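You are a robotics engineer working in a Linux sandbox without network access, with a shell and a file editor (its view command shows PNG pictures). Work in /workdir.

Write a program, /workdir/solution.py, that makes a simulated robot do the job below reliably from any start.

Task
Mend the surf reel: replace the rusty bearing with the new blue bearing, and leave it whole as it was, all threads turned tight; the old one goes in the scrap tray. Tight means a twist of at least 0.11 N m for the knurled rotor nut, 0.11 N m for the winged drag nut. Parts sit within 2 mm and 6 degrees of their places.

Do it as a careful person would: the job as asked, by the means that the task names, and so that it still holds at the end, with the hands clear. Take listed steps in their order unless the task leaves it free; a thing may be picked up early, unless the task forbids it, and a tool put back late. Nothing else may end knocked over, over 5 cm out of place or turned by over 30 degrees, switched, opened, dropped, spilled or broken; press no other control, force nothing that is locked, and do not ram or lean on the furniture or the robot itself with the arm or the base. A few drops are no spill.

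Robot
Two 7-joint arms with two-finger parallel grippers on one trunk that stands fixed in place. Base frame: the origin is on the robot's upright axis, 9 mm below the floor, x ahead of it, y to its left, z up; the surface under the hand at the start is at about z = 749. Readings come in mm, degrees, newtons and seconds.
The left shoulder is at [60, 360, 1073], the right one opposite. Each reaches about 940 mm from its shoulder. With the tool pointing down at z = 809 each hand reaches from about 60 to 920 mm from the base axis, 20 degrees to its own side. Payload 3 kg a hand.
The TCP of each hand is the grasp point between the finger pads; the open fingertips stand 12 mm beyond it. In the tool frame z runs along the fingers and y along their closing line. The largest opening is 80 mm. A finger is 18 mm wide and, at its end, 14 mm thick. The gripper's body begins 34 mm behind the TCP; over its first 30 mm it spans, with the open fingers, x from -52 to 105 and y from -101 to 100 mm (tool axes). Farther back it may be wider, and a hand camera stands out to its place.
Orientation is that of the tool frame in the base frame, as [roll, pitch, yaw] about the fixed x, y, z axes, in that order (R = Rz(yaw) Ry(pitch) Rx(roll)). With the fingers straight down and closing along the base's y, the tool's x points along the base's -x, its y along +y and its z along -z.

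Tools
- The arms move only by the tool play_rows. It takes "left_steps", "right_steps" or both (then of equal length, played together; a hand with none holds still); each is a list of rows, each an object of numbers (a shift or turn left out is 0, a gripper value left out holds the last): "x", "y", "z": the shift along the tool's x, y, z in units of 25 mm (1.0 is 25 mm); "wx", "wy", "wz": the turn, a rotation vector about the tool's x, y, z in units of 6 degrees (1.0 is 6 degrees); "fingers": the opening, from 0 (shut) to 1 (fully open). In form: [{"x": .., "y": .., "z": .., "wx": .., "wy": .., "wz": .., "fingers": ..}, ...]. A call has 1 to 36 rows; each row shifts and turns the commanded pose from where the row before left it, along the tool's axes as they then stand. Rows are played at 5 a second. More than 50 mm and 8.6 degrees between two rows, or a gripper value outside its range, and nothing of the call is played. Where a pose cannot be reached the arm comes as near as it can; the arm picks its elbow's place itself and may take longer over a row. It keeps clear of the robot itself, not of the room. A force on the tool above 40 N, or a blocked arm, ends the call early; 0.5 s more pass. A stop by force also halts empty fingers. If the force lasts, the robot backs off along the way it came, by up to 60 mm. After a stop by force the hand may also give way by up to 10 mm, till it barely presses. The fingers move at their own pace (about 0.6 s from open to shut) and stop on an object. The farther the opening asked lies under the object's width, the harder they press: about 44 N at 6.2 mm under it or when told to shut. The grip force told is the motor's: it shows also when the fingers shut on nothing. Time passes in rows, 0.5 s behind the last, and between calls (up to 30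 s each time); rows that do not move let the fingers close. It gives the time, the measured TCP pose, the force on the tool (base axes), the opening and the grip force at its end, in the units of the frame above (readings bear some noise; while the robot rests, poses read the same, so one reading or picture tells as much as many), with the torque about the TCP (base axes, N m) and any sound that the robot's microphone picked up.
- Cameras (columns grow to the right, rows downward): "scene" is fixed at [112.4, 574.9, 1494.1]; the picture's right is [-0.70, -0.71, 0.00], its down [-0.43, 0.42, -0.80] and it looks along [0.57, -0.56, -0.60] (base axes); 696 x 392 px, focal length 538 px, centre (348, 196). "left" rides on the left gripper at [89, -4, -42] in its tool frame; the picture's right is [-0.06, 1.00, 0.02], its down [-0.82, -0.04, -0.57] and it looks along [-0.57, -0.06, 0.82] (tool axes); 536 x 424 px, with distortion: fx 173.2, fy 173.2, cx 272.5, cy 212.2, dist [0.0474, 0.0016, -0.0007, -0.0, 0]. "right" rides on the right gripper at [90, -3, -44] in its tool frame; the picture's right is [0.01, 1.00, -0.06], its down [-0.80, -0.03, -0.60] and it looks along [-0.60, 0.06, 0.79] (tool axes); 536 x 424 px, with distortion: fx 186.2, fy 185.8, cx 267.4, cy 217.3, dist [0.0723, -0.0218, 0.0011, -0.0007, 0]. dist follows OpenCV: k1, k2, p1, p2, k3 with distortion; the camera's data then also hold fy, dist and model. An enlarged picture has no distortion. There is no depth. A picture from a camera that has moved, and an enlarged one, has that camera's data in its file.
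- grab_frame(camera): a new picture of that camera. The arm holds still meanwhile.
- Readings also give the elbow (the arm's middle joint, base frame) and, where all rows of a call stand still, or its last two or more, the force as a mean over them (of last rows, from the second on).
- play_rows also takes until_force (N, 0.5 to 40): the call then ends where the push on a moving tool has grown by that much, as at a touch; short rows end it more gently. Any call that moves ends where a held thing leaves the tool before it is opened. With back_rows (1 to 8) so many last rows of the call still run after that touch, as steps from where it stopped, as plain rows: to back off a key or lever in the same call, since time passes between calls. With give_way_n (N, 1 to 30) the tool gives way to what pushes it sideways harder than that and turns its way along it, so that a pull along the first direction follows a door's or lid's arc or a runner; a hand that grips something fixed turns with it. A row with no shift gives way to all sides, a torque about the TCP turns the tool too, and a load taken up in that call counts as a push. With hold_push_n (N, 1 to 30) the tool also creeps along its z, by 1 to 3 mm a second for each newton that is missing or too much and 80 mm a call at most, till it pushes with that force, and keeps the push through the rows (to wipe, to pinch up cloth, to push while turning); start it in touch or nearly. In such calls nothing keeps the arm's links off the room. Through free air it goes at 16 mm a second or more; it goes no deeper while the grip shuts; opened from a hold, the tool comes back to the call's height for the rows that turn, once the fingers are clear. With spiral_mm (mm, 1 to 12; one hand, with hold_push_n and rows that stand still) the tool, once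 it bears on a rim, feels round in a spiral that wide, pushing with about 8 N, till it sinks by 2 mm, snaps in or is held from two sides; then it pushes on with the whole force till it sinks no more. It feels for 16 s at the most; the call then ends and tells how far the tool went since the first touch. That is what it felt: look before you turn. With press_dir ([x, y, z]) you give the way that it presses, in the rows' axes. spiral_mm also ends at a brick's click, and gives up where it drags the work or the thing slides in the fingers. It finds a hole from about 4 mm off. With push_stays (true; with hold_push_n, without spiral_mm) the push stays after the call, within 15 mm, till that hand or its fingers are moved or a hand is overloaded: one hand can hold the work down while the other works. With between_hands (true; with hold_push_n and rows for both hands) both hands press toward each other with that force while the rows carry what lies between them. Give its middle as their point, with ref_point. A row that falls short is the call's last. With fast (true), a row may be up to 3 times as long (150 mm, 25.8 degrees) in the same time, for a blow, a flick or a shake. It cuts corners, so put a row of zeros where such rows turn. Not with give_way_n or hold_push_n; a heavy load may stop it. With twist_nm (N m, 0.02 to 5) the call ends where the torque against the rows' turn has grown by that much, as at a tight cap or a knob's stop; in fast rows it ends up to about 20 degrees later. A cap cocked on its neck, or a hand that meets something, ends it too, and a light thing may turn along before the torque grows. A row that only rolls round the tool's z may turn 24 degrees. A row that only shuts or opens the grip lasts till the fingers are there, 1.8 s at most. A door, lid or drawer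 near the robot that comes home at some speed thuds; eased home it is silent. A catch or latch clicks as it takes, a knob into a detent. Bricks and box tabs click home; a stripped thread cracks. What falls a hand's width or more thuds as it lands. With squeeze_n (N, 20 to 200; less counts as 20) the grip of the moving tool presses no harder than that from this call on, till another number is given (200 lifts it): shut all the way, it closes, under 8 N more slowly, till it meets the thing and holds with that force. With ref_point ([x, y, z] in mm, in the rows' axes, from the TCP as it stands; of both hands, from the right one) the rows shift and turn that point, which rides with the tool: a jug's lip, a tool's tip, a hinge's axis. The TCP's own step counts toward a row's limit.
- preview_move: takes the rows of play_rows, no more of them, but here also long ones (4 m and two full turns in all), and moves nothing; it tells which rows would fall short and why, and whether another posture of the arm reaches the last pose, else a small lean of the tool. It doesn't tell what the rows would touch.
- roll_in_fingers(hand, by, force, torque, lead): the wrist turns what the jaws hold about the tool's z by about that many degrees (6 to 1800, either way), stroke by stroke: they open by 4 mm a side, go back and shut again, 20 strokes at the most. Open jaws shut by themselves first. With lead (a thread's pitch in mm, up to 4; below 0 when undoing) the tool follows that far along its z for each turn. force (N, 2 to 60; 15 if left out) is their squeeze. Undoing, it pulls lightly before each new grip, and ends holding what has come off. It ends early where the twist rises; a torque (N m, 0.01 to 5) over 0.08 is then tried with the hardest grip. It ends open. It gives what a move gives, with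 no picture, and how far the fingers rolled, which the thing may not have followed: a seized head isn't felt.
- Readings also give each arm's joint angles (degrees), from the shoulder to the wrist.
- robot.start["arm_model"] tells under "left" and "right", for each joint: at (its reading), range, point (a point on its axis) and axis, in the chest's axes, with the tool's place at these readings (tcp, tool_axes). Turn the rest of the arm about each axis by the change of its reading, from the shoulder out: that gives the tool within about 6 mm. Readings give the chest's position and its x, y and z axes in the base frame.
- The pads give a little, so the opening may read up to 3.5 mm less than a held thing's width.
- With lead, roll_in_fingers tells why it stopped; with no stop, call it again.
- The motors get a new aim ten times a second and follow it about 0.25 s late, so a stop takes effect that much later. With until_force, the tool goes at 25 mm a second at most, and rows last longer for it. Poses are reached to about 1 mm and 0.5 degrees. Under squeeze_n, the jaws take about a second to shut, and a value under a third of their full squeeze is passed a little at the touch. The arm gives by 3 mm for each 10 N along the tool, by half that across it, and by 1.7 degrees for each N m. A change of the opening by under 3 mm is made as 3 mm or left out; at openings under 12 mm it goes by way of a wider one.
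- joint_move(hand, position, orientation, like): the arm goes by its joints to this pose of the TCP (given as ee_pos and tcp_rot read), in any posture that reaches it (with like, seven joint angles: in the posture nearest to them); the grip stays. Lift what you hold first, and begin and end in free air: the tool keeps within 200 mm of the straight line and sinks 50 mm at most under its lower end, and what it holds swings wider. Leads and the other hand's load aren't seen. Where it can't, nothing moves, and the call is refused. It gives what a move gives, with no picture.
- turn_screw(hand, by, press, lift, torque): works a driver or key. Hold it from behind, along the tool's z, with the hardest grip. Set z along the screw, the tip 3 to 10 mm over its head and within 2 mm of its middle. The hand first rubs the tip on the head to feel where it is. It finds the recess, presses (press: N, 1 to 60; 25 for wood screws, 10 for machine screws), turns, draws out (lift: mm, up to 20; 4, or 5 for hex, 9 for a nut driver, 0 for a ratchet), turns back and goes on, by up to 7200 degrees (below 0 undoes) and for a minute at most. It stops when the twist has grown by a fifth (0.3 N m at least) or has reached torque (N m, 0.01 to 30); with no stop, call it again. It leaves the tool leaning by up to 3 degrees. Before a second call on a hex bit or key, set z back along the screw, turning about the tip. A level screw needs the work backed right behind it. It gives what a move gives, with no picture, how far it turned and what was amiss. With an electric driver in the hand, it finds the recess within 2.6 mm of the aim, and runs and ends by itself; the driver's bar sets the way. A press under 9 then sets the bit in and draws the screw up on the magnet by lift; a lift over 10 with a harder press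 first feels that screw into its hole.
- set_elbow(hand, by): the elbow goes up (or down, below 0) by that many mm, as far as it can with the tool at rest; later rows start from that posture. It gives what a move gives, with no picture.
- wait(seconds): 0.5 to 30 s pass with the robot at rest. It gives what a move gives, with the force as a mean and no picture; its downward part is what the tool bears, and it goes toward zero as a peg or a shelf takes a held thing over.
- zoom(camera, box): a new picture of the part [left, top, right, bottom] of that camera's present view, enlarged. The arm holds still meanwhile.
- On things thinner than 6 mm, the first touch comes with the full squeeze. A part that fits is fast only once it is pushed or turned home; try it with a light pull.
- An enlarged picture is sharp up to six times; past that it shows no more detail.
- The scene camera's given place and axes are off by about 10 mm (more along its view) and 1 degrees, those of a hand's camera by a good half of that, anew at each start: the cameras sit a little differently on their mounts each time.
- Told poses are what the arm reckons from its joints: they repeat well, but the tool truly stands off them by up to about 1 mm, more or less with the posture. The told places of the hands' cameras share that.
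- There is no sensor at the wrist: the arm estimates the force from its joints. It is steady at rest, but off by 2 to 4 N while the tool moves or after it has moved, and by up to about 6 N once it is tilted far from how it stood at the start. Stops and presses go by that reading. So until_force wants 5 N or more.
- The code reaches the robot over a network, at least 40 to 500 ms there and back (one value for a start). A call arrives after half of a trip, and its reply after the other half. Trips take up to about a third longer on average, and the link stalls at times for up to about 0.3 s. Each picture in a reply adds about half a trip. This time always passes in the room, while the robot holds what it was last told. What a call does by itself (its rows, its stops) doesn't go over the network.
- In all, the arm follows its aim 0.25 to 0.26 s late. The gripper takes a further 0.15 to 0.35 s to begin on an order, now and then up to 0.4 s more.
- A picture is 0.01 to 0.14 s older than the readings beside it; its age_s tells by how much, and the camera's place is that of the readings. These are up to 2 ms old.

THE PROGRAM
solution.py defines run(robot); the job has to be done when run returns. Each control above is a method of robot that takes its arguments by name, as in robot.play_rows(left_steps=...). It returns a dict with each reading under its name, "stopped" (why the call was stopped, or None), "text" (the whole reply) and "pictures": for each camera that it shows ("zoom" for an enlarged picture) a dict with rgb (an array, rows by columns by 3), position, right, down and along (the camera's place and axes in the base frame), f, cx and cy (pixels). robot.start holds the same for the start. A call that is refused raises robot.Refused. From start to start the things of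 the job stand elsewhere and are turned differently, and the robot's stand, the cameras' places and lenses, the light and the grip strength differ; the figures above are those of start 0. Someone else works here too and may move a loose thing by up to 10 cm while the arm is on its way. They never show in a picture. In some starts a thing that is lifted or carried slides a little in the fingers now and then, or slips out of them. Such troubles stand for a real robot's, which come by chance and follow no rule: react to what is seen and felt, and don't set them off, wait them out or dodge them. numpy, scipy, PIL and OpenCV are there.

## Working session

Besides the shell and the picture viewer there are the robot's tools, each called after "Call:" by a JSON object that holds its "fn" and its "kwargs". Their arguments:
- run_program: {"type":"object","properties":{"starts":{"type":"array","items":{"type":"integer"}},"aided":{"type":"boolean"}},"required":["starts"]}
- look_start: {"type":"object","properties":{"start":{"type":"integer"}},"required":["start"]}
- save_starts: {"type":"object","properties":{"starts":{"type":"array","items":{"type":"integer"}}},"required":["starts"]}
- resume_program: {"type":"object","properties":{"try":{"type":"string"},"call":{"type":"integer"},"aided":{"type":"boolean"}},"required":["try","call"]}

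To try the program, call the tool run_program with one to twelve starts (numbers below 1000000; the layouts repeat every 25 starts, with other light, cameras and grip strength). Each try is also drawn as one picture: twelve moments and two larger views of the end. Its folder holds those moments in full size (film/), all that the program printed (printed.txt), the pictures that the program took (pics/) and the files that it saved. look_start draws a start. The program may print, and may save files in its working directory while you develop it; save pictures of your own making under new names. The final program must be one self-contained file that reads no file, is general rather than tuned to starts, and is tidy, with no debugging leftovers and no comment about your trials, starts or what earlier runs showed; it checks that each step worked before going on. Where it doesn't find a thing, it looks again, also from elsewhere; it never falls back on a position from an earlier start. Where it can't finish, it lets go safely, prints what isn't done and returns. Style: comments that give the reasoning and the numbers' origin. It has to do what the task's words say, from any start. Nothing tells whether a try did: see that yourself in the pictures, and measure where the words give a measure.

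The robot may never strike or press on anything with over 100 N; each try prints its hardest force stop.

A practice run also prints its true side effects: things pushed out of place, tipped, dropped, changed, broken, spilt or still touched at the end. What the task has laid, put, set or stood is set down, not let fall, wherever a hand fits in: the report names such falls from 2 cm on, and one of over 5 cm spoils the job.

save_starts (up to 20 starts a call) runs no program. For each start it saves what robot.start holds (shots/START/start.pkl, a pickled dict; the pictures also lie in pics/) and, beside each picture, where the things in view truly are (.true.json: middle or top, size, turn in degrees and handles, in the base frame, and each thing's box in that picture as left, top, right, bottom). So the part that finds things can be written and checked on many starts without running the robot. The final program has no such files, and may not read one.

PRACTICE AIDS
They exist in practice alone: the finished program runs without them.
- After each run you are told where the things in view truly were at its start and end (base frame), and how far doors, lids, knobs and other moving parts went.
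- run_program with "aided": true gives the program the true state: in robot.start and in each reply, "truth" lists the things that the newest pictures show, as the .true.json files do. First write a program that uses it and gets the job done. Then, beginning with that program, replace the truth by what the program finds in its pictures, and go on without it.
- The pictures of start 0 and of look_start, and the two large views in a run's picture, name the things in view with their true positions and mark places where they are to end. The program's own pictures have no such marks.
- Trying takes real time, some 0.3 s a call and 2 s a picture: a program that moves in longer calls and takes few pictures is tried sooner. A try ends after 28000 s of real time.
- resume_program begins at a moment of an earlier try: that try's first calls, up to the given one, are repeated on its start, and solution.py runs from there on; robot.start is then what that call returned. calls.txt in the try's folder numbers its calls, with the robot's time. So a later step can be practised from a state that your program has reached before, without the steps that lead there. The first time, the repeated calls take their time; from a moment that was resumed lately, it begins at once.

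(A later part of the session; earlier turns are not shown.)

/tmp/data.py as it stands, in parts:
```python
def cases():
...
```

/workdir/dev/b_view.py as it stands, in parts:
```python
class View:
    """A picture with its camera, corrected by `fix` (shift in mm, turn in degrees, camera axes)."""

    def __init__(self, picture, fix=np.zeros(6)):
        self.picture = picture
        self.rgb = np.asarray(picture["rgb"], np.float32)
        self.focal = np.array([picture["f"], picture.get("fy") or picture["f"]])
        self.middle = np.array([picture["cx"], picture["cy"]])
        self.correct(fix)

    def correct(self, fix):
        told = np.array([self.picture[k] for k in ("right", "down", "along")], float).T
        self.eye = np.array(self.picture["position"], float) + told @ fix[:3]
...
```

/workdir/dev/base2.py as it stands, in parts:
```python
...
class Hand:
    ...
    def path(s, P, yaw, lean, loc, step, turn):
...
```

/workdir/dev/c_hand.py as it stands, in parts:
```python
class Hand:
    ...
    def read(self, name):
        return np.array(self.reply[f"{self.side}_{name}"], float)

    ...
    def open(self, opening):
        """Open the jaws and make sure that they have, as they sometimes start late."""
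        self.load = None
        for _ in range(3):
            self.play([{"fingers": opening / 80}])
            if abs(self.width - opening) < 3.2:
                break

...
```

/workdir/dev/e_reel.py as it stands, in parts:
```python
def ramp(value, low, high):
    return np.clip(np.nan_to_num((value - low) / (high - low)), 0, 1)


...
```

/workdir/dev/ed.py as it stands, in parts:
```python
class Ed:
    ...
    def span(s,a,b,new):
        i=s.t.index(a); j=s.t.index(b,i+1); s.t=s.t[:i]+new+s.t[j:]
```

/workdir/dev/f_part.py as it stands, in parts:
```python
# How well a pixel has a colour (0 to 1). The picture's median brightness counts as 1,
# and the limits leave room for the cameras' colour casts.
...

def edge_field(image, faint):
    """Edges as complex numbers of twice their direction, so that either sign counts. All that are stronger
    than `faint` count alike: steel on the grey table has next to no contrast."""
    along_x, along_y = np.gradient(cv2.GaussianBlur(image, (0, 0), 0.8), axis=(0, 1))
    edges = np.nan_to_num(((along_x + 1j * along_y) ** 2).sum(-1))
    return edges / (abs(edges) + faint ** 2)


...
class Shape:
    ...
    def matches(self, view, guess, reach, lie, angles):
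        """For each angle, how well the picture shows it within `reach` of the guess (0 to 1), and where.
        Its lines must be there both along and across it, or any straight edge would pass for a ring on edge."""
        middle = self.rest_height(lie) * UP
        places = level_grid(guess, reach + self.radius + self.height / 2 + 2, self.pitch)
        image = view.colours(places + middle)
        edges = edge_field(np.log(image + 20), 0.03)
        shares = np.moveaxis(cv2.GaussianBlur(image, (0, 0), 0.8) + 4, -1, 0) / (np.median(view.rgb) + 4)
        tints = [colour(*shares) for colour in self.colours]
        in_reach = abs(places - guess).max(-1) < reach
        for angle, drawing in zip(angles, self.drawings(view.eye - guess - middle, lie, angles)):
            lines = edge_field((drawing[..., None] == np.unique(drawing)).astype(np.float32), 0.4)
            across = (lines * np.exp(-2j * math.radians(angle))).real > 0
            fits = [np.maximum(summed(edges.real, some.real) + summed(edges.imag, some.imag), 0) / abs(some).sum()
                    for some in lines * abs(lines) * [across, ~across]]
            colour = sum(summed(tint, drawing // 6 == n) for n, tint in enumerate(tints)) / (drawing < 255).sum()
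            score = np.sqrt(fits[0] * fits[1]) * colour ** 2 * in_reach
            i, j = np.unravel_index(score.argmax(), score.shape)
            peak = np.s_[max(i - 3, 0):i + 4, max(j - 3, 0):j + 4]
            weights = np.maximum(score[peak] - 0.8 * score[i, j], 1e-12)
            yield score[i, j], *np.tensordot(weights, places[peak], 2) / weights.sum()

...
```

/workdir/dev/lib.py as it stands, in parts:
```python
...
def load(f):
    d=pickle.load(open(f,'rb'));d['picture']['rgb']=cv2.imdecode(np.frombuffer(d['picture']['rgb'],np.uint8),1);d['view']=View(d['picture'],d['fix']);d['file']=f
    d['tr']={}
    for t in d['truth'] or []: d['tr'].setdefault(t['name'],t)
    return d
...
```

```bash
cd /workdir && cat dev/g_bench.py
```

```text
def hand_hull(opening):
    """Points on the underside of the fingers, palm, side box, camera and wrist, in tool axes."""
    gap = opening / 2
    slabs = [(-9, 9, gap, gap + 14, 12), (-12, 12, gap, gap + 26, -15), (-34, 34, 0, 101, -34),
             (-52, -34, 0, 45, -40), (34, 105, 0, 26, -36), (-55, 55, 0, 55, -130)]
    return np.array([(x, side * y, z) for x0, x1, y0, y1, z in slabs for side in (1, -1)
                     for x in np.linspace(x0, x1, 2 + int((x1 - x0) / 15))
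                     for y in np.linspace(y0, y1, 2 + int((y1 - y0) / 15))])


def clearance(points, posts):
    """The least distance of the points from upright cylinders (x, y, top, radius)."""
    aside = np.linalg.norm(points[:, None, :2] - posts[:, :2], axis=-1) - posts[:, 3]
    return np.maximum(aside, points[:, None, 2] - posts[:, 2]).min()


def busy_cells(view, cells):
    """Where the table isn't bare: any edge in the picture, or no picture."""
    shade = np.log(cv2.GaussianBlur(view.colours(cells), (0, 0), 1.0) + 20)
    edges = np.hypot(*np.gradient(shade, axis=(0, 1))).max(-1)
    return ~(edges < max(0.028, 5 * np.nanpercentile(edges, 25)))


class Bench:
    """The table round the reel: finding things on it, picking them up and setting them down.
    The first of the hands works; the other helps with what lies beyond its reach."""

    def __init__(self, hands, axis, facing, parts):
        self.hands, self.hand = hands, hands[0]
        self.axis, self.facing, self.parts = axis, facing, parts
        self.tray = self.held = None
        self.cells = self.room = None

    def near_reel(self, behind, left):
        return self.axis + behind * heading(self.facing) + left * heading(self.facing + 90)

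    def posts(self, but):
        """Everything known to stand on the table, as cylinders for `clearance`."""
        things = [(self.near_reel(behind, left) + top * UP, radius) for behind, left, top, radius in (
            (0, 0, 140, 41), (0, 0, 176, 28), (55, 0, 80, 25), (97, 0, 112, 22),  # rotor, spool, stem, post
            (45, 58, 45, 21), (5, 0, 6, 53), (65, 0, 6, 53))]  # crank, base plate
        for part in self.parts:
            if part.place is not None and part is not but:
                points = part.placed(part.shape.points) - part.place
                things.append((part.place + points[:, 2].max() * UP, np.hypot(*points.T[:2]).max()))
        if self.tray is not None:
            rim = np.linspace(self.tray, np.roll(self.tray, 1, axis=0), 9).reshape(-1, 3)
            things += [(point + 22 * UP, 6) for point in 0.9 * rim + 0.1 * self.tray.mean(0)]
        return np.array([(*top, radius) for top, radius in things])

    # ----- Moving -----

    def use(self, hand):
        if hand is not self.hand:
            self.rise()
            self.hand.stand_aside()
            self.hand = hand

    def hand_for(self, place, rather=None):
        tcp = at_height(place, self.axis[2] + CRUISE + 12)
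        able = [hand for hand in (rather or self.hands[0], *self.hands) if hand.reaches(tcp, attitude(0))]
        return able[0] if able else min(self.hands, key=lambda hand: np.linalg.norm(tcp - hand.shoulder))

    def rise(self):
        hand = self.hand
        hand.move(at_height(hand.aim, max(hand.aim[2], self.axis[2] + CRUISE)))

    def travel(self, goal, yaw, lean=0.0, point=None, opening=None):
        """Up, across above the reel, and down to the goal; False if it doesn't get there."""
        hand = self.hand
        point = hand.point if point is None else np.array(point, float)
        cruise = self.axis[2] + CRUISE
        above = at_height(goal, max(goal[2], cruise)) - attitude(yaw, lean) @ point
        for _ in range(3):
            hand.point = TCP  # a straight line of the TCP stays in reach, one of the point may not
            top = at_height(hand.aim, max(hand.aim[2], cruise - (hand.axes @ point)[2]))
            legs = [(top, hand.yaw, hand.lean)] * 2 if top[2] > hand.aim[2] + 1 else []
            if abs(lean - hand.lean) > 10:  # turning while it leans would take the wrist out of reach
                legs += [(top, hand.yaw, 0), (above, yaw, 0)]
            arrived = hand.follow(legs + [(above, yaw, lean)])
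            hand.point = point
            if arrived:
                if opening is not None:
                    hand.open(opening)
                return goal[2] >= cruise or hand.feel(goal, force=12, step=5)
        return False

    # ----- Looking -----

    def look_down(self, place, height, yaw=0.0):
        return self.travel(self.hand.towards(place + height * UP), yaw, point=TIPS)

    def look_round(self, target, radius, side=0):
        """Two close views from opposite sides. What is left of the camera's error cancels between them."""
        hand = self.hand
        first, second = sorted(hand.yaws(side - 180, side), key=lambda yaw: abs(yaw - hand.yaw))
        self.look_down(target, max(128, self.axis[2] + CRUISE - target[2]), first)
        view = hand.close_up(target, radius)
        hand.roll(second - hand.yaw)
        return [view, hand.close_up(target, radius)]

    def survey(self):
        """Look over the table from in front of the reel and note how much bare room each spot has."""
        self.look_down(self.near_reel(-140, 0), 350)
        view = self.hand.picture()
        self.cells = level_grid(self.axis, 400, 2.5)
        bare = ~busy_cells(view, self.cells)
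        self.room = 2.5 * cv2.distanceTransform(bare.astype(np.uint8), cv2.DIST_L2, 5)
        return view

    def patches(self, near):
        """Take the camera over the table patch by patch, the nearest first, then again from another side."""
        places = [self.near_reel(*offset) for offset in product((-240, -90, 60), range(-450, 451, 150))]
        for yaw in (0, -90):
            for place in sorted(places, key=lambda place: np.linalg.norm(place - near)):
                if self.look_down(place, 260, yaw * self.hand.sign):
                    yield place

    def sight(self, part, guess, hand):
        """Take a close look at the guess and note how the part lies if it is there."""
        guess, shape, posts = at_height(guess, self.axis[2]), part.shape, self.posts(part)
        self.use(self.hand_for(guess, hand))

        def unhidden(side):
            eyes = np.outer((1, -1), heading(side * self.hand.sign)) * CAMERA[0] + (CRUISE + 54) * UP
            return min(clearance(guess + np.linspace(0.1 * eyes, eyes, 12).reshape(-1, 3), posts), shape.radius)

        views = self.look_round(guess + shape.height / 2 * UP, shape.radius + 28, max((0, 45, 90), key=unhidden))
        lie, angle, scores, (one, other) = shape.spot(views, guess, 28)
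        if scores.min() < 0.2 or scores.mean() < 0.3:
            return False
        raised = 0.0
        if self.hand.fix.any():  # calibrated views differ only where it lies higher, as on the base plate
            base = views[1].eye - views[0].eye
            share = (one - other) @ base / (base @ base)
            raised = share * (views[0].eye[2] - guess[2] - shape.height / 2)
            if not -4 < raised < 12 or np.linalg.norm(one - other - share * base) > 4:
                return False
        part.place, part.angle, part.lie = (one + other) / 2 + raised * (raised > 2.8) * UP, angle, lie
        return True

    def locate(self, part, hand=None):
        if part.place is not None and self.sight(part, part.place, hand):
            return
        tried = [other.place for other in self.parts if other is not part and other.place is not None]
        for patch in self.patches(self.near_reel(-60, 0) if part.place is None else part.place):
            view = self.hand.close_up(patch, 110)
            found = [part.shape.spot([view], tile, 52)[2:] for tile in level_grid(patch, 50, 50)[::2, ::2].reshape(4, 3)]
            for (score,), (guess,) in sorted(found, key=lambda each: -each[0][0]):
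                doubts = sum(np.linalg.norm(guess - place) < 12 for place in tried)
                if score > 0.22 + 0.15 * doubts:
                    if self.sight(part, guess, hand):
                        return
                    tried.append(guess)
        raise Stuck(f"the {part.name} wasn't found")

    def locate_tray(self):
        if self.sight_tray(spot_tray(self.survey(), self.axis, 450) if self.tray is None else self.tray):
            return
        for patch in self.patches(self.axis):
            if self.sight_tray(spot_tray(self.hand.picture(), patch, 250)):
                return
        raise Stuck("the scrap tray wasn't found")

    def sight_tray(self, corners):
        if corners is None:
            return False
        self.look_down(corners.mean(0), 220)
        self.tray = spot_tray(self.hand.picture(), corners.mean(0), 200)
        return self.tray is not None

    # ----- Choosing a grip -----

    def usual_grips(self, part):
        low, high = self.hand.yaws(-180, 90)
        if part.grip.lean:
            yaws = self.hand.side_yaw(part.place) + np.array([0, 15, -15, 30, -30])
        else:
            yaws = wrapped(part.angle) + np.arange(-360, 361, 15 if part.shape.round else 180)
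            yaws = sorted((yaw for yaw in yaws if low <= yaw <= high), key=abs)
        return [(yaw, part.grip) for yaw in yaws]

    def waist_grips(self, part):
        """Grips for a part that has fallen over or lies hemmed in. The hand is upright, or leans by 24 degrees,
        which is as far as the camera clears the table; tipping back from there stands the part up."""
        hand, shape, tilt = self.hand, part.shape, part.lie[0]
        height, width, offset = part.waist
        waist = max(part.placed(np.array([(0, y, height - shape.height / 2) for y in (offset, -offset)])),
                    key=lambda point: point[2])
        low, high = hand.yaws(-180, 90)
        step = 180 if not shape.round else 90 if tilt % 180 else 15
        for turn, lean in product(range(-360, 361, step), (24, 0)):
            yaw = wrapped(part.angle) + turn
            by_faces = tilt % 180 and turn % 180
            rights = turn % 360 == 180 or UPSIDE_DOWN not in shape.lies and shape.round or tilt == 180
            if not low <= yaw <= high or lean and (abs(yaw - hand.outward(waist)) > 125
                                                   or by_faces or tilt and not rights):
                continue
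            axes, across = attitude(yaw, lean), shape.height if by_faces else width
            tcp = waist - 6 * axes[:, 2]  # any deeper and the palm meets the spool
            tcp[2] = max(tcp[2], part.place[2] + 0.8 - (hand_hull(0) @ axes[2]).min())
            yield yaw, Grip(tuple(axes.T @ (part.place - tcp)), across, across + 11, lean)

    def roominess(self, foot, yaw, grip, posts):
        """Merit of a grip by the room that it leaves the hand; far below 0 where the hand would meet something."""
        free = clearance(foot + (hand_hull(grip.opening) - grip.foot) @ attitude(yaw, grip.lean).T, posts)
        beside = foot - self.cells[0, 0] + np.outer((1, -1), heading(yaw + 90)) * (grip.opening / 2 + 17)
        i, j = np.clip(np.round(beside[:, :2] / 2.5).astype(int), 0, len(self.room) - 1).T
        return min(15, free, 8 * free - 16) + min(*self.room[i, j], 5) / 2

    def best_grip(self, part, failed):
        """The usual grip if there is room for it, else one that stands the part up, else one that gets it out."""
        posts = self.posts(part)
        usual = [] if part.lie[0] else self.usual_grips(part)
        choices = [(30 - n / 8, *each) for n, each in enumerate(usual)]
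        choices += [(grip.lean * (part.lie[0] > 0) * 0.7, yaw, grip) for yaw, grip in self.waist_grips(part)]

        def merit(choice):
            liking, yaw, grip = choice
            failures = sum(abs(yaw - other) < 25 for other, lean in failed if lean == grip.lean)
            return liking + self.roominess(part.place, yaw, grip, posts) - 18 * failures

        return max(choices, key=merit)[1:]

    def free_spot(self, part, taker, yaw, lean):
        """The nearest bare spot in front of the reel, with its yaw, where the held part can be left for `taker`."""
        hand = self.hand
        spots, room = self.cells[::4, ::4].reshape(-1, 3), self.room[::4, ::4].ravel()
        ahead = (self.axis - spots) @ heading(self.facing)
        needs = max(part.shape.radius, part.grip.opening / 2 + 14) + 10
        spots = spots[(room > needs) & (ahead > 100) & (ahead < 290)]
        posts, hull = self.posts(part), hand_hull(hand.load.opening)
        for spot in spots[np.argsort(np.linalg.norm(spots - self.near_reel(-120, 40 * taker.sign), axis=1))]:
            yaw = hand.side_yaw(spot) if lean < -5 else yaw
            axes = attitude(yaw, lean)
            tcp = spot - axes @ hand.point
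            if (hand.reaches(tcp + CRUISE * UP, axes) and hand.reaches(tcp, axes) and self.hand_for(spot, taker) is taker
                    and clearance(spot[None], posts) > needs + 12 and clearance(tcp + hull @ axes.T, posts) > 12):
                return spot, yaw
        raise Stuck(f"there is no room on the table for the {part.name}")

    # ----- Handling -----

    def pick(self, part, foot, yaw, grip=None, squeeze=200):
        """Grip the part whose foot is there; the hand's point is then that foot."""
        hand, grip = self.hand, grip or part.grip
        fingertips = ((hand_hull(0) - grip.foot) @ attitude(0, grip.lean)[2]).min()
        above = foot + UP * (np.ptp(part.shape.points @ turned(0, *part.lie)[2]) + 5 - fingertips)
        if not self.travel(above, yaw, grip.lean, grip.foot, grip.opening):
            return False
        hand.settle(above, 0.6)
        if not hand.feel(foot, force=10) and hand.place[2] > foot[2] + 1.5:
            return False
        hand.settle(foot, 0.6)
        if not hand.grip(grip.width, squeeze):
            hand.open(grip.opening)
            return False
        # The jaws centre it between them; along them it stays where it stood.
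        hand.point = np.where((1, 0, 1), hand.axes.T @ (foot - hand.tcp), hand.point)
        self.held, hand.load = part, grip
        return True

    def lower(self, part, spot, yaw, lean=0.0):
        """Stand the held part on the spot and let go of it; False, still holding it, if something is in the way."""
        hand = self.hand
        if self.travel(spot + 12 * UP, yaw, lean):
            hand.feel(spot - UP, force=8, step=2)
        if hand.place[2] > spot[2] + 8:
            return False
        part.place, part.angle = spot, yaw
        hand.open(hand.load.opening)
        return True

    def set_down(self, part, taker, yaw=0.0, lean=None):
        lean = self.hand.lean if lean is None else lean
        for _ in range(TRIES):
            spot, yaw = self.free_spot(part, taker, yaw, lean)
            if self.lower(part, spot, yaw, lean):
                return
            self.room[np.linalg.norm(self.cells - spot, axis=-1) < 80] = 0  # something has been put there
        raise Stuck(f"the {part.name} can't be set down")

    def stand_up(self, part, taker):
        """Set the part, just gripped by its waist, down in the open and as nearly upright as the table lets the
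        hand lean; it tips the rest of the way. From an upright grip, only turn it to suit a leaning one."""
        hand, tilt = self.hand, part.lie[0]
        if hand.load.lean == 0:
            yaw = hand.sign * wrapped(hand.sign * (hand.yaw - part.angle) - 225) if tilt % 180 else 0.0
            return self.set_down(part, taker, np.clip(yaw, *hand.yaws(-180, 90)))
        body = (part.placed(part.shape.points) - hand.tcp) @ hand.axes
        for lean in range(max(24 - tilt, -60), 25):
            up = attitude(0, lean)[2]
            lowest = min((body @ up).min(), (hand_hull(0) @ up).min() - 2)
            if (body @ up).min() - lowest < 8:
                break
        self.rise()
        hand.point = body.mean(0) + up * (lowest - body.mean(0) @ up)
        self.set_down(part, taker, -45 * hand.sign, lean)

    def fetch(self, part, taker):
        """Get the part into the taker's usual grip; if it lies too far off, the other hand brings it nearer."""
        failed = []
        for _ in range(3 * TRIES):
            self.locate(part, taker)
            yaw, grip = self.best_grip(part, failed)
            ready = grip is part.grip and self.hand is taker
            if not ready:
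                self.survey()
            with suppress(Slipped):
                if not self.pick(part, part.place, yaw, grip):
                    failed.append((yaw, grip.lean))
                    if len(failed) == 2:
                        self.take_stock(part)
                elif ready:
                    return
                elif grip is part.grip:
                    self.set_down(part, taker)
                else:
                    self.stand_up(part, taker)
        raise Stuck(f"the {part.name} can't be picked up")

    def take_stock(self, but):
        """Find everything anew, as something may have been moved into the hand's way."""
        for part in self.parts:
            if part.place is not None and part is not but:
                self.locate(part)
        self.locate_tray()
        self.survey()

    def scrap(self, part):
        for _ in range(TRIES):
            self.locate(part)
            self.locate_tray()
            if cv2.pointPolygonTest(self.tray[:, :2].astype(np.float32), tuple(part.place[:2]), True) > 3:
                return self.use(self.hands[0])
            floor = self.tray.mean(0) + 4 * UP
            hand = self.hand_for(floor)
            self.fetch(part, hand)
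            posts = self.posts(part)
            yaw, _ = max(self.usual_grips(part), key=lambda each: round(self.roominess(floor, *each, posts) / 4))
            with suppress(Slipped):
                if not self.lower(part, floor, yaw):
                    self.set_down(part, hand)
        raise Stuck(f"the {part.name} isn't in the scrap tray")
```

```bash
cd /workdir && cat dev/h_job.py dev/y_run.py
```

```text
class Repair:
    """The steps on the reel, as its leaflet shows them."""

    def __init__(self, robot):
        self.robot = robot
        self.hands = [Hand(robot, "left"), Hand(robot, "right")]
        self.drag_nut = Part("drag nut", 156.7, Grip((0, 0, 24.5), 6.2, 30), (2.3, 32.3, 0), Shape(
            (black, 4, 16.7, 0, 4.6), (black, 0, 15.5, 4.6, 18.8, -3.5, 3.5), lies=((0, 90), (133, 0), UPSIDE_DOWN)))
        self.spool = Part("spool", 107.8, Grip((0, 0, 51), 54, 70), (20, 55.5, 0), Shape(
            (orange, 25.5, 27.5, 0, 27), (orange, 3.5, 25.5, 24, 27), (teal, 3.5, 24, 27, 45.3),
            (pale, 3.5, 27, 45.3, 49), lies=(UPRIGHT, (93, 0), UPSIDE_DOWN)))
        self.shim = Part("shim", 127, Grip((0, 0, 12.7), 20.5, 30), (2.5, 20.5, 0), Shape((red, 3.5, 10.5, 0, 5)))
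        self.gear = Part("clicker gear", 121, Grip((0, 0, 12.8), 14.2, 24), (3, 14.5, 0), Shape(
            (pale, 3.4, 7.4, 0, 6), ribs=18))
        self.rotor_nut = Part("rotor nut", 106, Grip((0, 0, 21), 19.1, 27), (8, 19.8, 0), Shape(
            (yellow, 5.5, 7.5, 0, 4), (yellow, 5.5, 10.2, 4, 13), ribs=20, lies=(UPRIGHT, ON_EDGE, UPSIDE_DOWN)))
        self.rotor = Part("rotor", 84, Grip((0, ROTOR_ARM, 59), 7, 16), (35, 7, ROTOR_ARM), Shape(
            (black, 17, 23, 0, 17), (black, 5.5, 23, 17, 22), (black, 23, 33.5, 4, 10, -5, 5),
            (black, 33, 37, 10, 56, -5, 5), (pale, 37.7, 38.7, 53, 56, 0, 40),
            lies=(UPRIGHT, (73, 0), (73, 35), (73, -35))))
        self.retainer = Part("retainer", 91, Grip((-7.7, 0, 14.5), 32.3, 43, -35), (5, 32, 0), Shape(
            (pale, 11.5, 15.9, 0, 10), (pale, 6, 11.5, 8, 10), lies=(UPRIGHT, ON_EDGE, UPSIDE_DOWN)))
        self.old = Part("rusty bearing", 88, Grip((0, 0, 15), 20.7, 32), (5.5, 21, 0), Shape((rusty, 5.3, 10.5, 0, 11)))
        self.new = replace(self.old, name="blue bearing", shape=Shape(
            (pale, 5.5, 6.6, 0, 11), (blue, 6.6, 9.1, 0, 11), (pale, 9.1, 10.6, 0, 11)))
        self.hand = self.bench = self.axis = None
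        self.wing = self.slack = None
        self.nut_turns = THREAD

    def on_axis(self, height):
        return self.axis + height * UP

    @property
    def level(self):
        """Height of the hand's point above the table."""
        return self.hand.place[2] - self.axis[2]

    @property
    def between_arms(self):
        """The yaw at which the fingers pass between the rotor's arms."""
        return self.bench.facing - 90 * self.hand.sign

    def by_arm(self, side):
        """The grip on the rotor's arm to the hand's left (+1) or right (-1)."""
        return replace(self.rotor.grip, foot=(0, -side * ROTOR_ARM, self.rotor.grip.foot[2]))

    def approach(self, height, yaw, lean, point, opening):
        if not self.bench.travel(self.on_axis(height), yaw, lean, point, opening):
            raise Stuck("the fingers don't get to the reel")
        self.hand.settle(self.on_axis(height))

    # ----- Finding things -----

    def find_reel(self):
        views = [View(picture) for picture in self.robot.start["pictures"].values()]
        for foot, _ in reel_candidates(views, 742.0):
            self.hands.sort(key=lambda hand: np.linalg.norm(foot - hand.shoulder))
            self.hand = self.hands[0]
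            self.hands[1].stand_aside()
            seen = self.measure_reel(foot + FLANGE_RIM * UP)
            if seen:
                self.axis, self.slack, self.wing, facing = seen
                self.rotor.grip = self.by_arm(self.hand.sign)
                self.bench = Bench(self.hands, self.axis, facing, [
                    self.drag_nut, self.spool, self.shim, self.gear, self.rotor_nut, self.rotor, self.retainer,
                    self.old, self.new])
                return
        raise Stuck("the reel wasn't found")

    def measure_reel(self, guess):
        """The reel's foot, the turns that its drag nut is short of tight, and the directions
        of that nut's wing and of the rotor; None if it isn't at the guess."""
        hand = self.hand
        views = []
        for point, height, yaw, lean in (
                (TCP, 135, 0, 0), (TCP, 135, -90 * hand.sign, 0), (CAMERA, 160, hand.side_yaw(guess), -35),
                (TCP, 135, -180 * hand.sign, 0), (CAMERA, 150, -180 * hand.sign, 0),
                (CAMERA, 260, -180 * hand.sign, 0)):
            hand.point = point
            hand.move(guess + height * UP, yaw, lean)
            views.append(hand.close_up(guess, 50 if views else 70))
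            seen, match = spot_flange(views[-1], guess, 35)
            if match < 0.5:
                return None
            if len(views) == 1:
                guess = seen
        fix, flange, nut, misfit = calibrate(views, guess)
        if misfit > 0.3:
            return None
        hand.fix = fix
        foot = at_height(nut, flange[2] - FLANGE_RIM)
        slack = float(np.clip(nut[2] - flange[2] - 4.9, 0, THREAD))  # the rims are 4.9 mm apart when tight
        shape = self.drag_nut.shape
        wing = shape.spot(views, nut - 4.6 * UP, 3, shape.lies[:1])[1] % 180
        return foot, slack, wing, wrapped(rotor_angle(views, foot + self.rotor.seat * UP))

    def feel_shaft(self):
        """The camera places the reel to a millimetre or so, touch does better: the shut fingers
        rest on the bared shaft, then they pinch it from two sides, which draws the hand onto it."""
        hand, top = self.hand, self.on_axis(SHAFT_TOP)
        self.approach(SHAFT_TOP + 4, self.bench.facing, 0, TIPS, 0)
        if not hand.press(9, top[2] - 4):
            raise Stuck("the shaft isn't where the reel was seen")
        self.axis[2] = hand.place[2] - SHAFT_TOP
        hand.move(top + 3 * UP)
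        hand.open(16)
        for yaw in (self.bench.facing, self.between_arms):
            hand.move(self.on_axis(SHAFT_TOP - 12), yaw)
            if hand.grip(6):
                closing = heading(yaw + 90)
                self.axis += closing * (closing @ (hand.place - self.axis))
            hand.open(16)

    def find_things(self):
        self.bench.locate_tray()
        self.bench.locate(self.new)

    def yaw_on_reel(self, part):
        if part.grip.lean:
            return self.hand.side_yaw(self.axis)
        if part is self.drag_nut:
            return self.hand.yaws(-180, 0)[1]
        if part is self.rotor_nut:
            return self.between_arms + 45
        if part in (self.shim, self.gear):
            return self.between_arms
        if part is self.rotor and abs(wrapped(self.hand.yaw - part.angle)) > 90:
            return self.bench.facing - 180 * self.hand.sign
        return self.bench.facing

    # ----- The rotor and its nut -----

    def square_rotor(self, within=2):
        """The rotor spins freely and the fingers brush it; turn it back to how it stood. Gives its direction."""
        hand, facing = self.hand, self.bench.facing
        foot = self.on_axis(self.rotor.seat)
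        for _ in range(TRIES + 3):
            error = wrapped(rotor_angle(self.bench.look_round(self.on_axis(140), 48), foot) - facing)
            if abs(error) < within:
                return facing + error
            turn = float(np.clip(-error, -60, 60))
            halfway = facing + wrapped(error + turn / 2 + 30 * hand.sign, 180) - 30 * hand.sign
            nearer = np.sign(heading(halfway + 90) @ (hand.shoulder - foot))
            if self.bench.pick(self.rotor, foot, halfway - turn / 2, self.by_arm(nearer), 20):
                with suppress(Slipped):
                    hand.move(hand.aim, halfway + turn / 2, turn=4)
                hand.open(self.rotor.grip.opening)
        raise Stuck("the rotor can't be turned back")

    def nut_strokes(self, way, **options):
        """Turn the rotor nut stroke by stroke, anticlockwise for way +1, yielding the angle of each.
        The palm meets the shaft before upright fingers reach the seated nut. Leaning by 25 degrees
        they get down to 115.3 mm, and the rotor's arms leave them a quarter turn."""
        hand, width = self.hand, self.rotor_nut.grip.width
        yaws = [yaw for yaw in self.between_arms + way * np.arange(-44, 45, 2)
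                if hand.reaches(self.on_axis(130), attitude(yaw, 25))]
        grip, clear = self.on_axis(116), self.on_axis(118.5)
        self.approach(145, self.between_arms, 25, (5, 0, 12), 25)
        if not yaws or not hand.feel(clear):
            raise Stuck("the fingers don't get down to the rotor nut")
        misses = 0
        while misses < 3:
            hand.follow([(clear, hand.yaw, 25), (clear, yaws[0], 25), (clear, yaws[0], 25), (grip, yaws[0], 25)])
            start = hand.yaw
            if hand.grip(width):
                hand.move(grip, yaws[-1], **options)
            turned = abs(hand.yaw - start) * hand.holds(width)
            misses = 0 if turned else misses + 1
            hand.open(25)
            yield turned

    def leave_nut(self):
        hand = self.hand
        hand.follow([(self.on_axis(118.5), yaw, 25) for yaw in (hand.yaw, self.between_arms)])

    # ----- Taking apart -----

    def take_off(self, part, loosen=None):
        """Take the part off the reel and stand it on the table."""
        self.bench.survey()
        slipped = False
        for _ in range(TRIES):
            try:
                if loosen() if loosen else self.bench.pick(part, self.on_axis(part.seat), self.yaw_on_reel(part)):
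                    self.lift_off(part)
                    return self.bench.set_down(part, self.hand)
                self.hand.open(part.grip.opening)
                if slipped:  # and not back down the shaft
                    return self.bench.locate(part)
            except Slipped:
                slipped = True
                self.hand.open(part.grip.opening)
        raise Stuck(f"the {part.name} won't come off")

    def lift_off(self, part):
        """Draw the gripped part up off the shaft. Where it binds, a twist frees it; pushing it back would wedge it."""
        hand = self.hand
        self.bench.held, hand.load = part, part.grip
        above, yaw, lean = at_height(hand.place, self.axis[2] + SHAFT_TOP + 6), hand.yaw, hand.lean
        for twist in (10, -10) * 3:
            if hand.move(above, yaw, lean, step=5, until_force=12):
                return
            hand.move(at_height(above, hand.place[2] + 2), yaw + twist, lean, turn=4)
        raise Stuck(f"the {part.name} is jammed on the shaft")

    def undo_drag_nut(self):
        hand, nut = self.hand, self.drag_nut
        low, high = hand.yaws(-180, 0)
        if not self.bench.pick(nut, self.on_axis(nut.seat + self.slack), low + self.wing, squeeze=25):
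            return False
        turns = self.slack
        while True:
            stroke = high - hand.yaw
            hand.roll(stroke, np.clip(THREAD - turns, 0, stroke / 360))
            turns += stroke / 360
            if turns > THREAD + 0.4:
                self.slack, self.wing = THREAD, 0  # as it stands if it slips back onto the shaft
                return hand.grip(nut.grip.width)
            hand.open(42)
            hand.roll(low - hand.yaw)
            hand.settle(self.on_axis(nut.seat + min(turns, THREAD)), 0.8)
            if not hand.grip(nut.grip.width, squeeze=25):
                return False

    def undo_rotor_nut(self):
        nut = self.rotor_nut
        for _, turned in zip(range(50), self.nut_strokes(+1)):
            self.nut_turns -= turned / 360
            if self.nut_turns < -0.1:
                break
        self.nut_turns = 1.0  # should it not come off
        self.leave_nut()
        return self.bench.pick(nut, self.on_axis(nut.seat + THREAD - 0.6), self.between_arms)

    def ease_rotor(self):
        """Lifted by one arm, the rotor binds on the retainer and takes it along, unless it is twisted meanwhile."""
        yaw, seat = self.square_rotor(within=15), self.rotor.seat
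        if not self.bench.pick(self.rotor, self.on_axis(seat), yaw):
            return False
        self.hand.follow([(self.on_axis(seat + rise), yaw + twist, 0)
                          for rise, twist in ((3, 12), (7, -12), (11, 12), (14, 0))], turn=4)
        return True

    def pull_old_bearing(self):
        hand, old = self.hand, self.old
        yaw = hand.side_yaw(self.axis)
        self.approach(PINION_TOP + 15, yaw, -40, CORNER, 28)
        hand.feel(self.on_axis(NECK_TOP + 3))
        if hand.feel(self.on_axis(NECK_TOP - 5), force=6, step=1) or abs(self.level - NECK_TOP) > 2.5:
            raise Stuck("the fingers don't get down to the rusty bearing")
        bottom = self.level + 0.3
        way = 1
        for rise, pull in ((5, 4.0), (34, 8.0)):
            hand.open(28)
            hand.move(self.on_axis(bottom), yaw - 20 * way, -40)
            hand.settle(self.on_axis(bottom), 0.5)
            if not hand.grip(old.grip.width):
                hand.open(28)
                return self.bench.pick(old, self.on_axis(PINION_TOP), self.bench.facing)
            for _ in range(14):
                hand.move(self.on_axis(self.level + pull), yaw + 20 * way, turn=4)
                way = -way
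                if self.level > bottom + rise or not hand.holds(old.grip.width):
                    break
        return hand.holds(old.grip.width)

    # ----- Putting together -----

    def put_on(self, part, rests_at=None):
        """Fetch the part and lower it down the shaft till it rests; the hand still holds it."""
        hand = self.hand
        rests_at = rests_at or part.seat
        above = self.on_axis(SHAFT_TOP + 3)
        for _ in range(TRIES + 1):
            self.bench.fetch(part, hand)
            yaw = self.yaw_on_reel(part)
            try:
                if self.bench.travel(above, yaw, part.grip.lean):
                    hand.settle(above)
                    if hand.feel(self.on_axis(max(SHAFT_TOP - 6, rests_at - 1.2)), force=6, step=1.5):
                        hand.feel(self.on_axis(rests_at - 1.2))
                if self.level > rests_at + 1.5:
                    self.lift_off(part)
                    self.bench.set_down(part, hand)
            except Slipped:  # perhaps down the shaft
                hand.open(part.grip.opening)
                self.bench.pick(part, self.on_axis(rests_at), yaw)
            if hand.load:
                part.place = hand.load = None
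                return
        raise Stuck(f"the {part.name} won't go on")

    def refit(self, part):
        self.put_on(part)
        self.hand.open(part.grip.opening)

    def fit_new_bearing(self):
        hand, new = self.hand, self.new
        self.put_on(new, PINION_TOP)
        yaw = hand.yaw
        for twist, depth in ((-30, 4.5), (0, 5), (-30, 5.5), (0, 5.5)):
            hand.move(self.on_axis(PINION_TOP - depth), yaw + twist * hand.sign, 0)
        hand.move(self.on_axis(self.level))
        hand.open(new.grip.opening)
        top = new.seat + new.shape.height
        self.approach(PINION_TOP + 15, hand.side_yaw(self.axis), -40, CORNER, 14)
        if not hand.press(32, self.axis[2] + top - 3) or self.level > top + 1.2:
            raise Stuck("the blue bearing won't go home")

    def fit_rotor_nut(self):
        hand, nut = self.hand, self.rotor_nut
        self.put_on(nut, nut.seat + THREAD)
        hand.roll(-90, -0.6)
        hand.open(nut.grip.opening)
        turns, stops = 0.25, 0
        for _, turned in zip(range(60), self.nut_strokes(-1, twist_nm=0.14)):
            turns += turned / 360
            stops = stops + 1 if 0 < turned < 40 else 0
            if stops >= 3 and turns > THREAD:
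                break
        else:
            raise Stuck("the rotor nut doesn't get tight")
        self.leave_nut()
        next(self.nut_strokes(-1))
        self.leave_nut()

    def fit_drag_nut(self):
        hand, nut = self.hand, self.drag_nut
        self.put_on(nut, nut.seat + THREAD)
        low, high = hand.yaws(-180, 0)
        hand.grip(nut.grip.width, squeeze=20)
        turned = 0.0
        while hand.width < nut.grip.width + 1.8:
            if turned > (THREAD + 2) * 360:
                raise Stuck("the drag nut doesn't get tight")
            if hand.yaw < low + 1:
                hand.open(42)
                hand.roll(high - hand.yaw)
                hand.point = np.array(nut.grip.foot)
                hand.settle(self.on_axis(nut.seat + max(THREAD - turned / 360, 0)), 0.8)
                if not hand.grip(nut.grip.width, squeeze=20):
                    raise Stuck("the drag nut can't be gripped")
            stroke = min(hand.yaw - low, max(15, THREAD * 360 - 15 - turned))
            hand.roll(-stroke, -stroke / 360)
            turned += stroke
        hand.open(44)

    def check_reel(self):
        self.bench.rise()
        seen = self.measure_reel(self.on_axis(FLANGE_RIM))
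        if not seen:
            raise Stuck("the reel doesn't look as it did")
        foot, slack, _, facing = seen
        if np.linalg.norm(foot - self.axis) > 1.5 or slack > 0.6 or abs(wrapped(facing - self.bench.facing)) > 6:
            raise Stuck("a part doesn't sit as it did")

    def steps(self):
        return [
            ("find the reel", self.find_reel),
            ("find the blue bearing and the scrap tray", self.find_things),
            ("take off the drag nut", lambda: self.take_off(self.drag_nut, self.undo_drag_nut)),
            ("take off the spool", lambda: self.take_off(self.spool)),
            ("feel the shaft", self.feel_shaft),
            ("take off the shim", lambda: self.take_off(self.shim)),
            ("take off the clicker gear", lambda: self.take_off(self.gear)),
            ("take off the rotor nut", lambda: self.take_off(self.rotor_nut, self.undo_rotor_nut)),
            ("take off the rotor", lambda: self.take_off(self.rotor, self.ease_rotor)),
            ("take off the retainer", lambda: self.take_off(self.retainer)),
            ("take off the rusty bearing", lambda: self.take_off(self.old, self.pull_old_bearing)),
            ("put the rusty bearing in the scrap tray", lambda: self.bench.scrap(self.old)),
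            ("fit the blue bearing", self.fit_new_bearing),
            ("refit the retainer", lambda: self.refit(self.retainer)),
            ("refit the rotor", lambda: self.refit(self.rotor)),
            ("refit and tighten the rotor nut", self.fit_rotor_nut),
            ("turn the rotor back", self.square_rotor),
            ("refit the clicker gear", lambda: self.refit(self.gear)),
            ("refit the shim", lambda: self.refit(self.shim)),
            ("refit the spool", lambda: self.refit(self.spool)),
            ("refit and tighten the drag nut", self.fit_drag_nut),
            ("check the reel", self.check_reel),
        ]

    def work(self):
        """Do the steps in their order; gives the names of those that aren't done."""
        steps = self.steps()
        for n, (name, step) in enumerate(steps):
            try:
                step()
                self.bench.use(self.hand)
            except (Stuck, self.robot.Refused) as trouble:
                print(f"Couldn't {name}: {trouble}.")
                return [name for name, _ in steps[n:]]
        return []

    def leave(self):
        """Set down what a hand still carries, and take the hands clear."""
        hand = self.bench.hand if self.bench else self.hands[0]
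        with suppress(Stuck, Slipped):
            if hand.load and hand.place[2] > self.axis[2] + SHAFT_TOP:
                self.bench.set_down(self.bench.held, hand)
        with suppress(Slipped):
            if hand.load:
                hand.feel(at_height(hand.aim, self.axis[2]))
        hand.open(min(hand.width + 8, 80))
        if self.bench:
            hand.feel(at_height(hand.aim, max(hand.aim[2], self.axis[2] + CRUISE + 40)), force=15, step=5)
        hand.stand_aside()


def run(robot):
    repair = Repair(robot)
    undone = repair.work()
    repair.leave()
    print("Not done: " + "; ".join(undone) + "." if undone else "The reel is mended.")
```

```bash
cd /workdir && cat dev/e1.py dev/z_log.py dev/z_trace.py dev/lib.py dev/e3.py dev/tr.sh
```

```text
def _dump(job,k):
    b=job.bench
    _pk.dump(dict(k=k,calls=_S['calls'],job={a:v for a,v in vars(job).items() if isinstance(v,(float,int,np.ndarray))},
      parts={a:dict(place=v.place,angle=v.angle,lie=v.lie) for a,v in vars(job).items() if isinstance(v,Part)},
      hands=[(h.side,h.fix,h.yaw,h.lean,h.point,h.first_pose,{**h.first_picture,'rgb':None}) for h in job.hands],facing=b.facing,tray=b.tray),open('state%02d.pk'%k,'wb'))
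_steps=Repair.steps;_OUT=[];_FROM=[0,99]
def steps(job):
    _S['job']=job
    def wrap(k,name,step):
        def g():
            _LOG['tag']='%02d '%k+name.split()[-1];_t('=====',k,name);t=job.hands[0].reply['clock'];step();_dump(job,k+1)
            _OUT.append('%d:%.0f'%(k,job.bench.hand.reply['clock']-t))
            if k==1: print('axis',job.axis,'slack %.2f'%job.slack,job.wing,job.bench.facing,job.hand.side)
        return name,g
    return [wrap(k,*s) for k,s in enumerate(_steps(job))][_FROM[0]:_FROM[1]]
Repair.steps=steps
_run=run
def run(robot):
    _run(_Robot(robot));print(*_OUT)
# ---------------- development logging ----------------
import pickle as _pk
_LOG = {"n": 0, "tag": ""}
def _save(hand, view, kind, target=None):
    p = dict(view.picture); p["rgb"] = cv2.imencode(".png", np.asarray(p["rgb"], np.uint8))[1].tobytes()
    d = dict(picture=p, kind=kind, target=target, tag=_LOG["tag"], tcp=hand.tcp, axes=hand.axes, yaw=hand.yaw, lean=hand.lean,
             width=hand.width, side=hand.side, fix=hand.fix, truth=hand.reply.get("truth"), clock=hand.reply.get("clock"))
    _pk.dump(d, open("v%03d_%s.pkl" % (_LOG["n"], _LOG["tag"].replace(" ", "-")), "wb")); _LOG["n"] += 1
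_cu, _pi = Hand.close_up, Hand.picture
def _close_up(self, target, radius):
    v = _cu(self, target, radius); _save(self, v, "zoom", np.array(target)); return v
def _picture(self):
    v = _pi(self); _save(self, v, "plain"); return v
Hand.close_up, Hand.picture = _close_up, _picture
# ---------------- development trace ----------------
np.set_printoptions(precision=1, suppress=True, linewidth=200)
_TR = open("trace.txt", "w"); _S = {"job": None, "calls": 0}
def _t(*a): print(*a, file=_TR, flush=True)
def _state(h):
    j = _S["job"]; ax = j.axis if j is not None and j.axis is not None else np.zeros(3)
    return f"#{_S['calls']} t={h.reply['clock']} {h.side[0]} at={h.place-ax} y={h.yaw:.0f} l={h.lean:.0f} w={h.width} g={h.read('grasp_force'):.0f} F={h.read('contact_force')} Tz={h.read('torque')[2]} j={h.read('joint angles')[[2,3,5,6]].round()} err={h.place-h.aim} nud={h.nudge}"
def _wrap(cls, name, depth):
    f = getattr(cls, name)
    def g(self, *a, **k):
        r = f(self, *a, **k)
        h = self if isinstance(self, Hand) else self.hand
        args = [x.name if isinstance(x, Part) else round(x, 1) for x in a if isinstance(x, (Part, int, float))]
        if h is not None: _t(" " * depth + name, *args, "->", r if not isinstance(r, (list, View, tuple)) else "..", _state(h))
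        return r
    setattr(cls, name, g)
for _n in ("move", "roll", "feel", "grip", "settle", "press"): _wrap(Hand, _n, 4)
for _n in ("travel", "pick", "set_down", "fetch", "lower", "sight", "sight_tray", "stand_up"): _wrap(Bench, _n, 2)
class _Robot:
    def __init__(s, r): s.r = r; s.start = r.start; s.Refused = r.Refused
    def __getattr__(s, n):
        f = getattr(s.r, n)
        def g(**k):
            _S["calls"] += 1; r = f(**k)
            known = ('clock', 'left_', 'right_', 'chest ', 'left joints', 'right joints', 'stops so far')
            if n == "play_rows":
                for l in r["text"].split("\n"):
                    if not l.startswith(known): _t("      |", l[:200])
                    if "heard" in l or "left the tool" in l or "passed its limit" in l or "out of reach" in l: print("!!", r["clock"], _LOG["tag"], l[:70])
            if n in ("zoom", "grab_frame"): _note(r)
            return r
        return g
_SEEN = {}
def _note(r):
    names = [t["name"] for t in r.get("truth") or []]
    for t in r.get("truth") or []:
        if names.count(t["name"]) > 1 or "pawl" in t["name"]: continue
        c = np.array(t.get("centre") or t.get("top")); old = _SEEN.get(t["name"]); _SEEN[t["name"]] = c
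        j = _S["job"]; ax = j.axis if j.axis is not None else np.zeros(3)
        if old is None or np.linalg.norm(c - old) > 1.9: _t("   TRUTH", r.get("clock"), t["name"], None if old is None else old - ax, "->", c - ax, t.get("yaw"), t.get("tilt"))
_sr = Shape.spot
def _spot(self, views, *a):
    r = _sr(self, views, *a); ax = _S["job"].axis; _t("   spot", r[0], r[1], *r[2].round(2), *(r[3] - (0 if ax is None else ax))[:2, :2]); return r
Shape.spot = _spot
def _truth(job, hand=None):
    h = hand or job.hand; out = {}
    for cam in (h.side, "scene"):
        for t in job.robot.grab_frame(camera=cam).get("truth") or []: out.setdefault(t["name"], t)
    return out
import glob,pickle,os,sys,json
import numpy as np,cv2
from PIL import Image
np.set_printoptions(precision=2,suppress=True,linewidth=170)
for _f in sorted(glob.glob('/workdir/dev/[a-h]_*.py')): exec(compile(open(_f).read(),_f,'exec'))
def load(f):
    d=pickle.load(open(f,'rb'));d['picture']['rgb']=cv2.imdecode(np.frombuffer(d['picture']['rgb'],np.uint8),1);d['view']=View(d['picture'],d['fix']);d['file']=f
    d['tr']={}
    for t in d['truth'] or []: d['tr'].setdefault(t['name'],t)
    return d
def loads(pat): return [load(f) for f in sorted(glob.glob('/workdir/runs/'+pat+'.pkl'))]
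def sheet(ims,cols,w=268,out='/workdir/pics/m.png',labels=None):
    ims=[np.clip(np.nan_to_num(i),0,255).astype(np.uint8) for i in ims];ims=[i if i.ndim==3 else np.dstack([i]*3) for i in ims]
    h=int(ims[0].shape[0]*w/ims[0].shape[1]);ims=[cv2.resize(i,(w,h),interpolation=cv2.INTER_AREA if w<i.shape[1] else cv2.INTER_CUBIC) for i in ims]
    for i,l in zip(ims,labels or []): cv2.putText(i,str(l),(2,12),0,.45,(255,255,0),1)
    while len(ims)%cols: ims.append(ims[0]*0)
    Image.fromarray(np.vstack([np.hstack(ims[i:i+cols]) for i in range(0,len(ims),cols)])).save(out)
def truth(n):
    o={}
    for f in glob.glob(f'/workdir/shots/{n}/**/*.true.json',recursive=True):
        d=json.load(open(f)); d=d if isinstance(d,list) else d.get('things',d)
        for t in d: o.setdefault(t['name'],t)
    return o
def start(n): return pickle.load(open(f'/workdir/shots/{n}/start.pkl','rb'))
def dots(im,view,P,col=(255,0,255)):
    for u,v in view.project(np.asarray(P).reshape(-1,3)):
        if 0<=u<im.shape[1]-1 and 0<=v<im.shape[0]-1: im[int(round(v)),int(round(u))]=col
    return im
class _R: start=start(1)
JOB=Repair(_R);PARTS={p.name:p for p in vars(JOB).values() if isinstance(p,Part)}

def run(robot):
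    job=_S['job']=Repair(_Robot(robot))
    rng=np.random.default_rng(int(abs(robot.start['left_ee_pos'][0])*100))
    NAMES={'drag nut':'winged drag nut','spool':'surf reel spool','shim':'red spool shim','clicker gear':'clicker gear','rotor nut':'knurled rotor nut','rotor':'surf reel rotor','retainer':'bearing retainer','rusty bearing':'rusty bearing','blue bearing':'blue bearing'}
    def drop(b,part,taker):
        h=b.hand;spot,yaw=b.free_spot(part,taker)
        z=rng.uniform(70,170);lean=h.lean if h.lean<-5 or rng.random()<.35 else rng.uniform(15,48)
        h.follow([(at_height(h.aim,b.axis[2]+200),h.yaw,h.lean),(spot+220*UP,yaw,h.lean),(spot+220*UP,yaw,lean),(spot+z*UP,yaw,lean)])
        h.play([{'fingers':min(1,(h.width+8)/80)}]+[{}]*20)
        b.look_down(spot,350);t=_truth(job).get(NAMES[part.name])
        if t is None: print(part.name,'unseen');return True
        c=np.array(t['centre'],float);print(part.name,'z%.0f l%.0f'%(z,lean),'moved %.0f'%np.linalg.norm((c-spot)[:2]),'h%.0f'%(c[2]-b.axis[2]),'tilt',t.get('tilt'))
        if c[2]<600: return True
        part.place=at_height(c,b.axis[2]);_LOG['tag']='drop '+part.name
        patch=part.place+np.r_[rng.uniform(-75,75,2),0]
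        b.look_down(patch,260);h.close_up(patch,110)
        b.look_round(c+np.r_[rng.uniform(-5,5,2),0],part.radius+25);_LOG['tag']='x'
        return True
    Bench.set_down=drop
    try:
        for k,(name,step) in enumerate(job.steps()[:11]):
            _t('=====',k,name);step()
            if k==1: a=job.axis.copy()
            if k==4: print('felt',job.axis-a)
        job.bench.fetch(job.new,job.hand);drop(job.bench,job.new,job.hand)
    except Stuck as e: print('STUCK',name,e)
    _pk.dump(job.axis,open('axis.pk','wb'))
    job.bench.rise();job.hand.stand_aside()
# usage: tr.sh run start step [grep -v pattern]
awk "/===== $3 /{f=1} /===== $(($3+1)) /{f=0} f" /workdir/runs/$1_start$2/trace.txt | grep -v "${4:-XXXX}" | sed -e 's/ Tz=.*//; s/  */ /g; s/\[ /[/g; s/ t=[0-9.]*//; s/ -> / /; s/; the commanded.*//; s/stopped in row/stop/; s/the force on the tool/force/; s/ g=[0-9]*//' | cut -c1-150
```

```bash
cd /workdir && cat dev/ed.py && cat > /tmp/e.py <<'EOF'
import sys; sys.path.insert(0,'/workdir/dev')
from ed import Ed
with Ed('f_part.py') as e:
    e.span("# How well a pixel has a colour","def edge_field",'''# How well a pixel has a colour (0 to 1), given as shares of the bare table's red, green and blue.
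# The limits leave room for shade and for the colours' own scatter.

def blue(r, g, b):
    return ramp((b - r) / (b + r), 0.12, 0.28) * ramp(b / g, 1.1, 1.3)


def teal(r, g, b):
    return ramp(g / r, 1.05, 1.3) * ramp(g / b, 0.85, 0.95)


def red(r, g, b):
    return ramp(r / np.maximum(g, b), 1.5, 2.0)


def orange(r, g, b):
    return ramp(r / g, 1.1, 1.35) * ramp(r / b, 1.3, 1.8)


def rusty(r, g, b):
    return ramp(r / g, 1.1, 1.28) * ramp(r / g, 2.4, 2.0) * ramp(g / b, 0.85, 1.0) * ramp(g, 0.78, 0.62)


def yellow(r, g, b):
    return ramp((r - b) / (r + b), 0.14, 0.3) * ramp(g / r, 0.5, 0.62)


def pale(r, g, b):
    return ramp(np.min([r, g, b], 0) / np.max([r, g, b], 0), 0.58, 0.74) * ramp(g, 0.42, 0.68)


def black(r, g, b):
    return ramp(np.max([r, g, b], 0), 0.85, 0.65)


''')
    e("shares = np.moveaxis(cv2.GaussianBlur(image, (0, 0), 0.8) + 4, -1, 0) / (np.median(view.rgb) + 4)",
      "shares = np.moveaxis((cv2.GaussianBlur(image, (0, 0), 0.8) + 4) / (view.white + 4), -1, 0)")
with Ed('b_view.py') as e:
    e('''    """A picture with its camera, corrected by `fix` (shift in mm, turn in degrees, camera axes)."""

    def __init__(self, picture, fix=np.zeros(6)):''','''    """A picture with its camera, corrected by `fix` (shift in mm, turn in degrees, camera axes).
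    `white` is the colour that this camera gives the grey table."""

    def __init__(self, picture, fix=np.zeros(6), white=None):''')
    e('''        self.focal = ''','''        self.white = np.median(self.rgb) if white is None else white
        self.focal = ''')
EOF
python3 /tmp/e.py; sed -n 28,48p dev/f_part.py
cat > /tmp/t.py <<'EOF'
exec(open('/workdir/dev/lib.py').read())
C=pickle.load(open('/workdir/dev/cases.pk','rb'))
print(C[0].keys(),C[0]['fs'],C[0]['white'],C[0]['found'],C[0]['t'])
EOF
python3 /tmp/t.py
```

```text
class Ed:
    def __init__(s,f): s.f='/workdir/dev/'+f; s.t=open(s.f).read()
    def __enter__(s): return s
    def __exit__(s,e,*a):
        if e is None: open(s.f,'w').write(s.t)
    def __call__(s,a,b,n=1):
        assert s.t.count(a)>=1 and (n==0 or s.t.count(a)==n),(s.t.count(a),a); s.t=s.t.replace(a,b)
    def span(s,a,b,new):
        i=s.t.index(a); j=s.t.index(b,i+1); s.t=s.t[:i]+new+s.t[j:]
def pale(r, g, b):
    return ramp(np.min([r, g, b], 0) / np.max([r, g, b], 0), 0.58, 0.74) * ramp(g, 0.42, 0.68)


def black(r, g, b):
    return ramp(np.max([r, g, b], 0), 0.85, 0.65)


def edge_field(image, faint):
    """Edges as complex numbers of twice their direction, so that either sign counts. All that are stronger
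    than `faint` count alike: steel on the grey table has next to no contrast."""
    along_x, along_y = np.gradient(cv2.GaussianBlur(image, (0, 0), 0.8), axis=(0, 1))
    edges = np.nan_to_num(((along_x + 1j * along_y) ** 2).sum(-1))
    return edges / (abs(edges) + faint ** 2)


def summed(values, weights):
    return cv2.filter2D(values.astype(np.float32), -1, weights.astype(np.float32), borderType=cv2.BORDER_CONSTANT)


class Shape:
dict_keys(['n', 's', 'fs', 'coarse', 'z', 'guess', 't', 'white', 'found']) ['/workdir/runs/055_start25/v013_drop-drag-nut.pkl', '/workdir/runs/055_start25/v014_drop-drag-nut.pkl'] [139.34 142.22 141.28] ((0, 90), 341.0, array([0.77, 0.75]), array([[474.54, 120.41, 749.  ],
       [475.63, 119.76, 749.  ]])) {'name': 'winged drag nut', 'centre': [475.0, 120.0, 758.0], 'size': [34.0, 34.0, 19.0], 'yaw': 162.0, 'tilt': 0, 'foot_top_z': [749.0, 768.0]}
```

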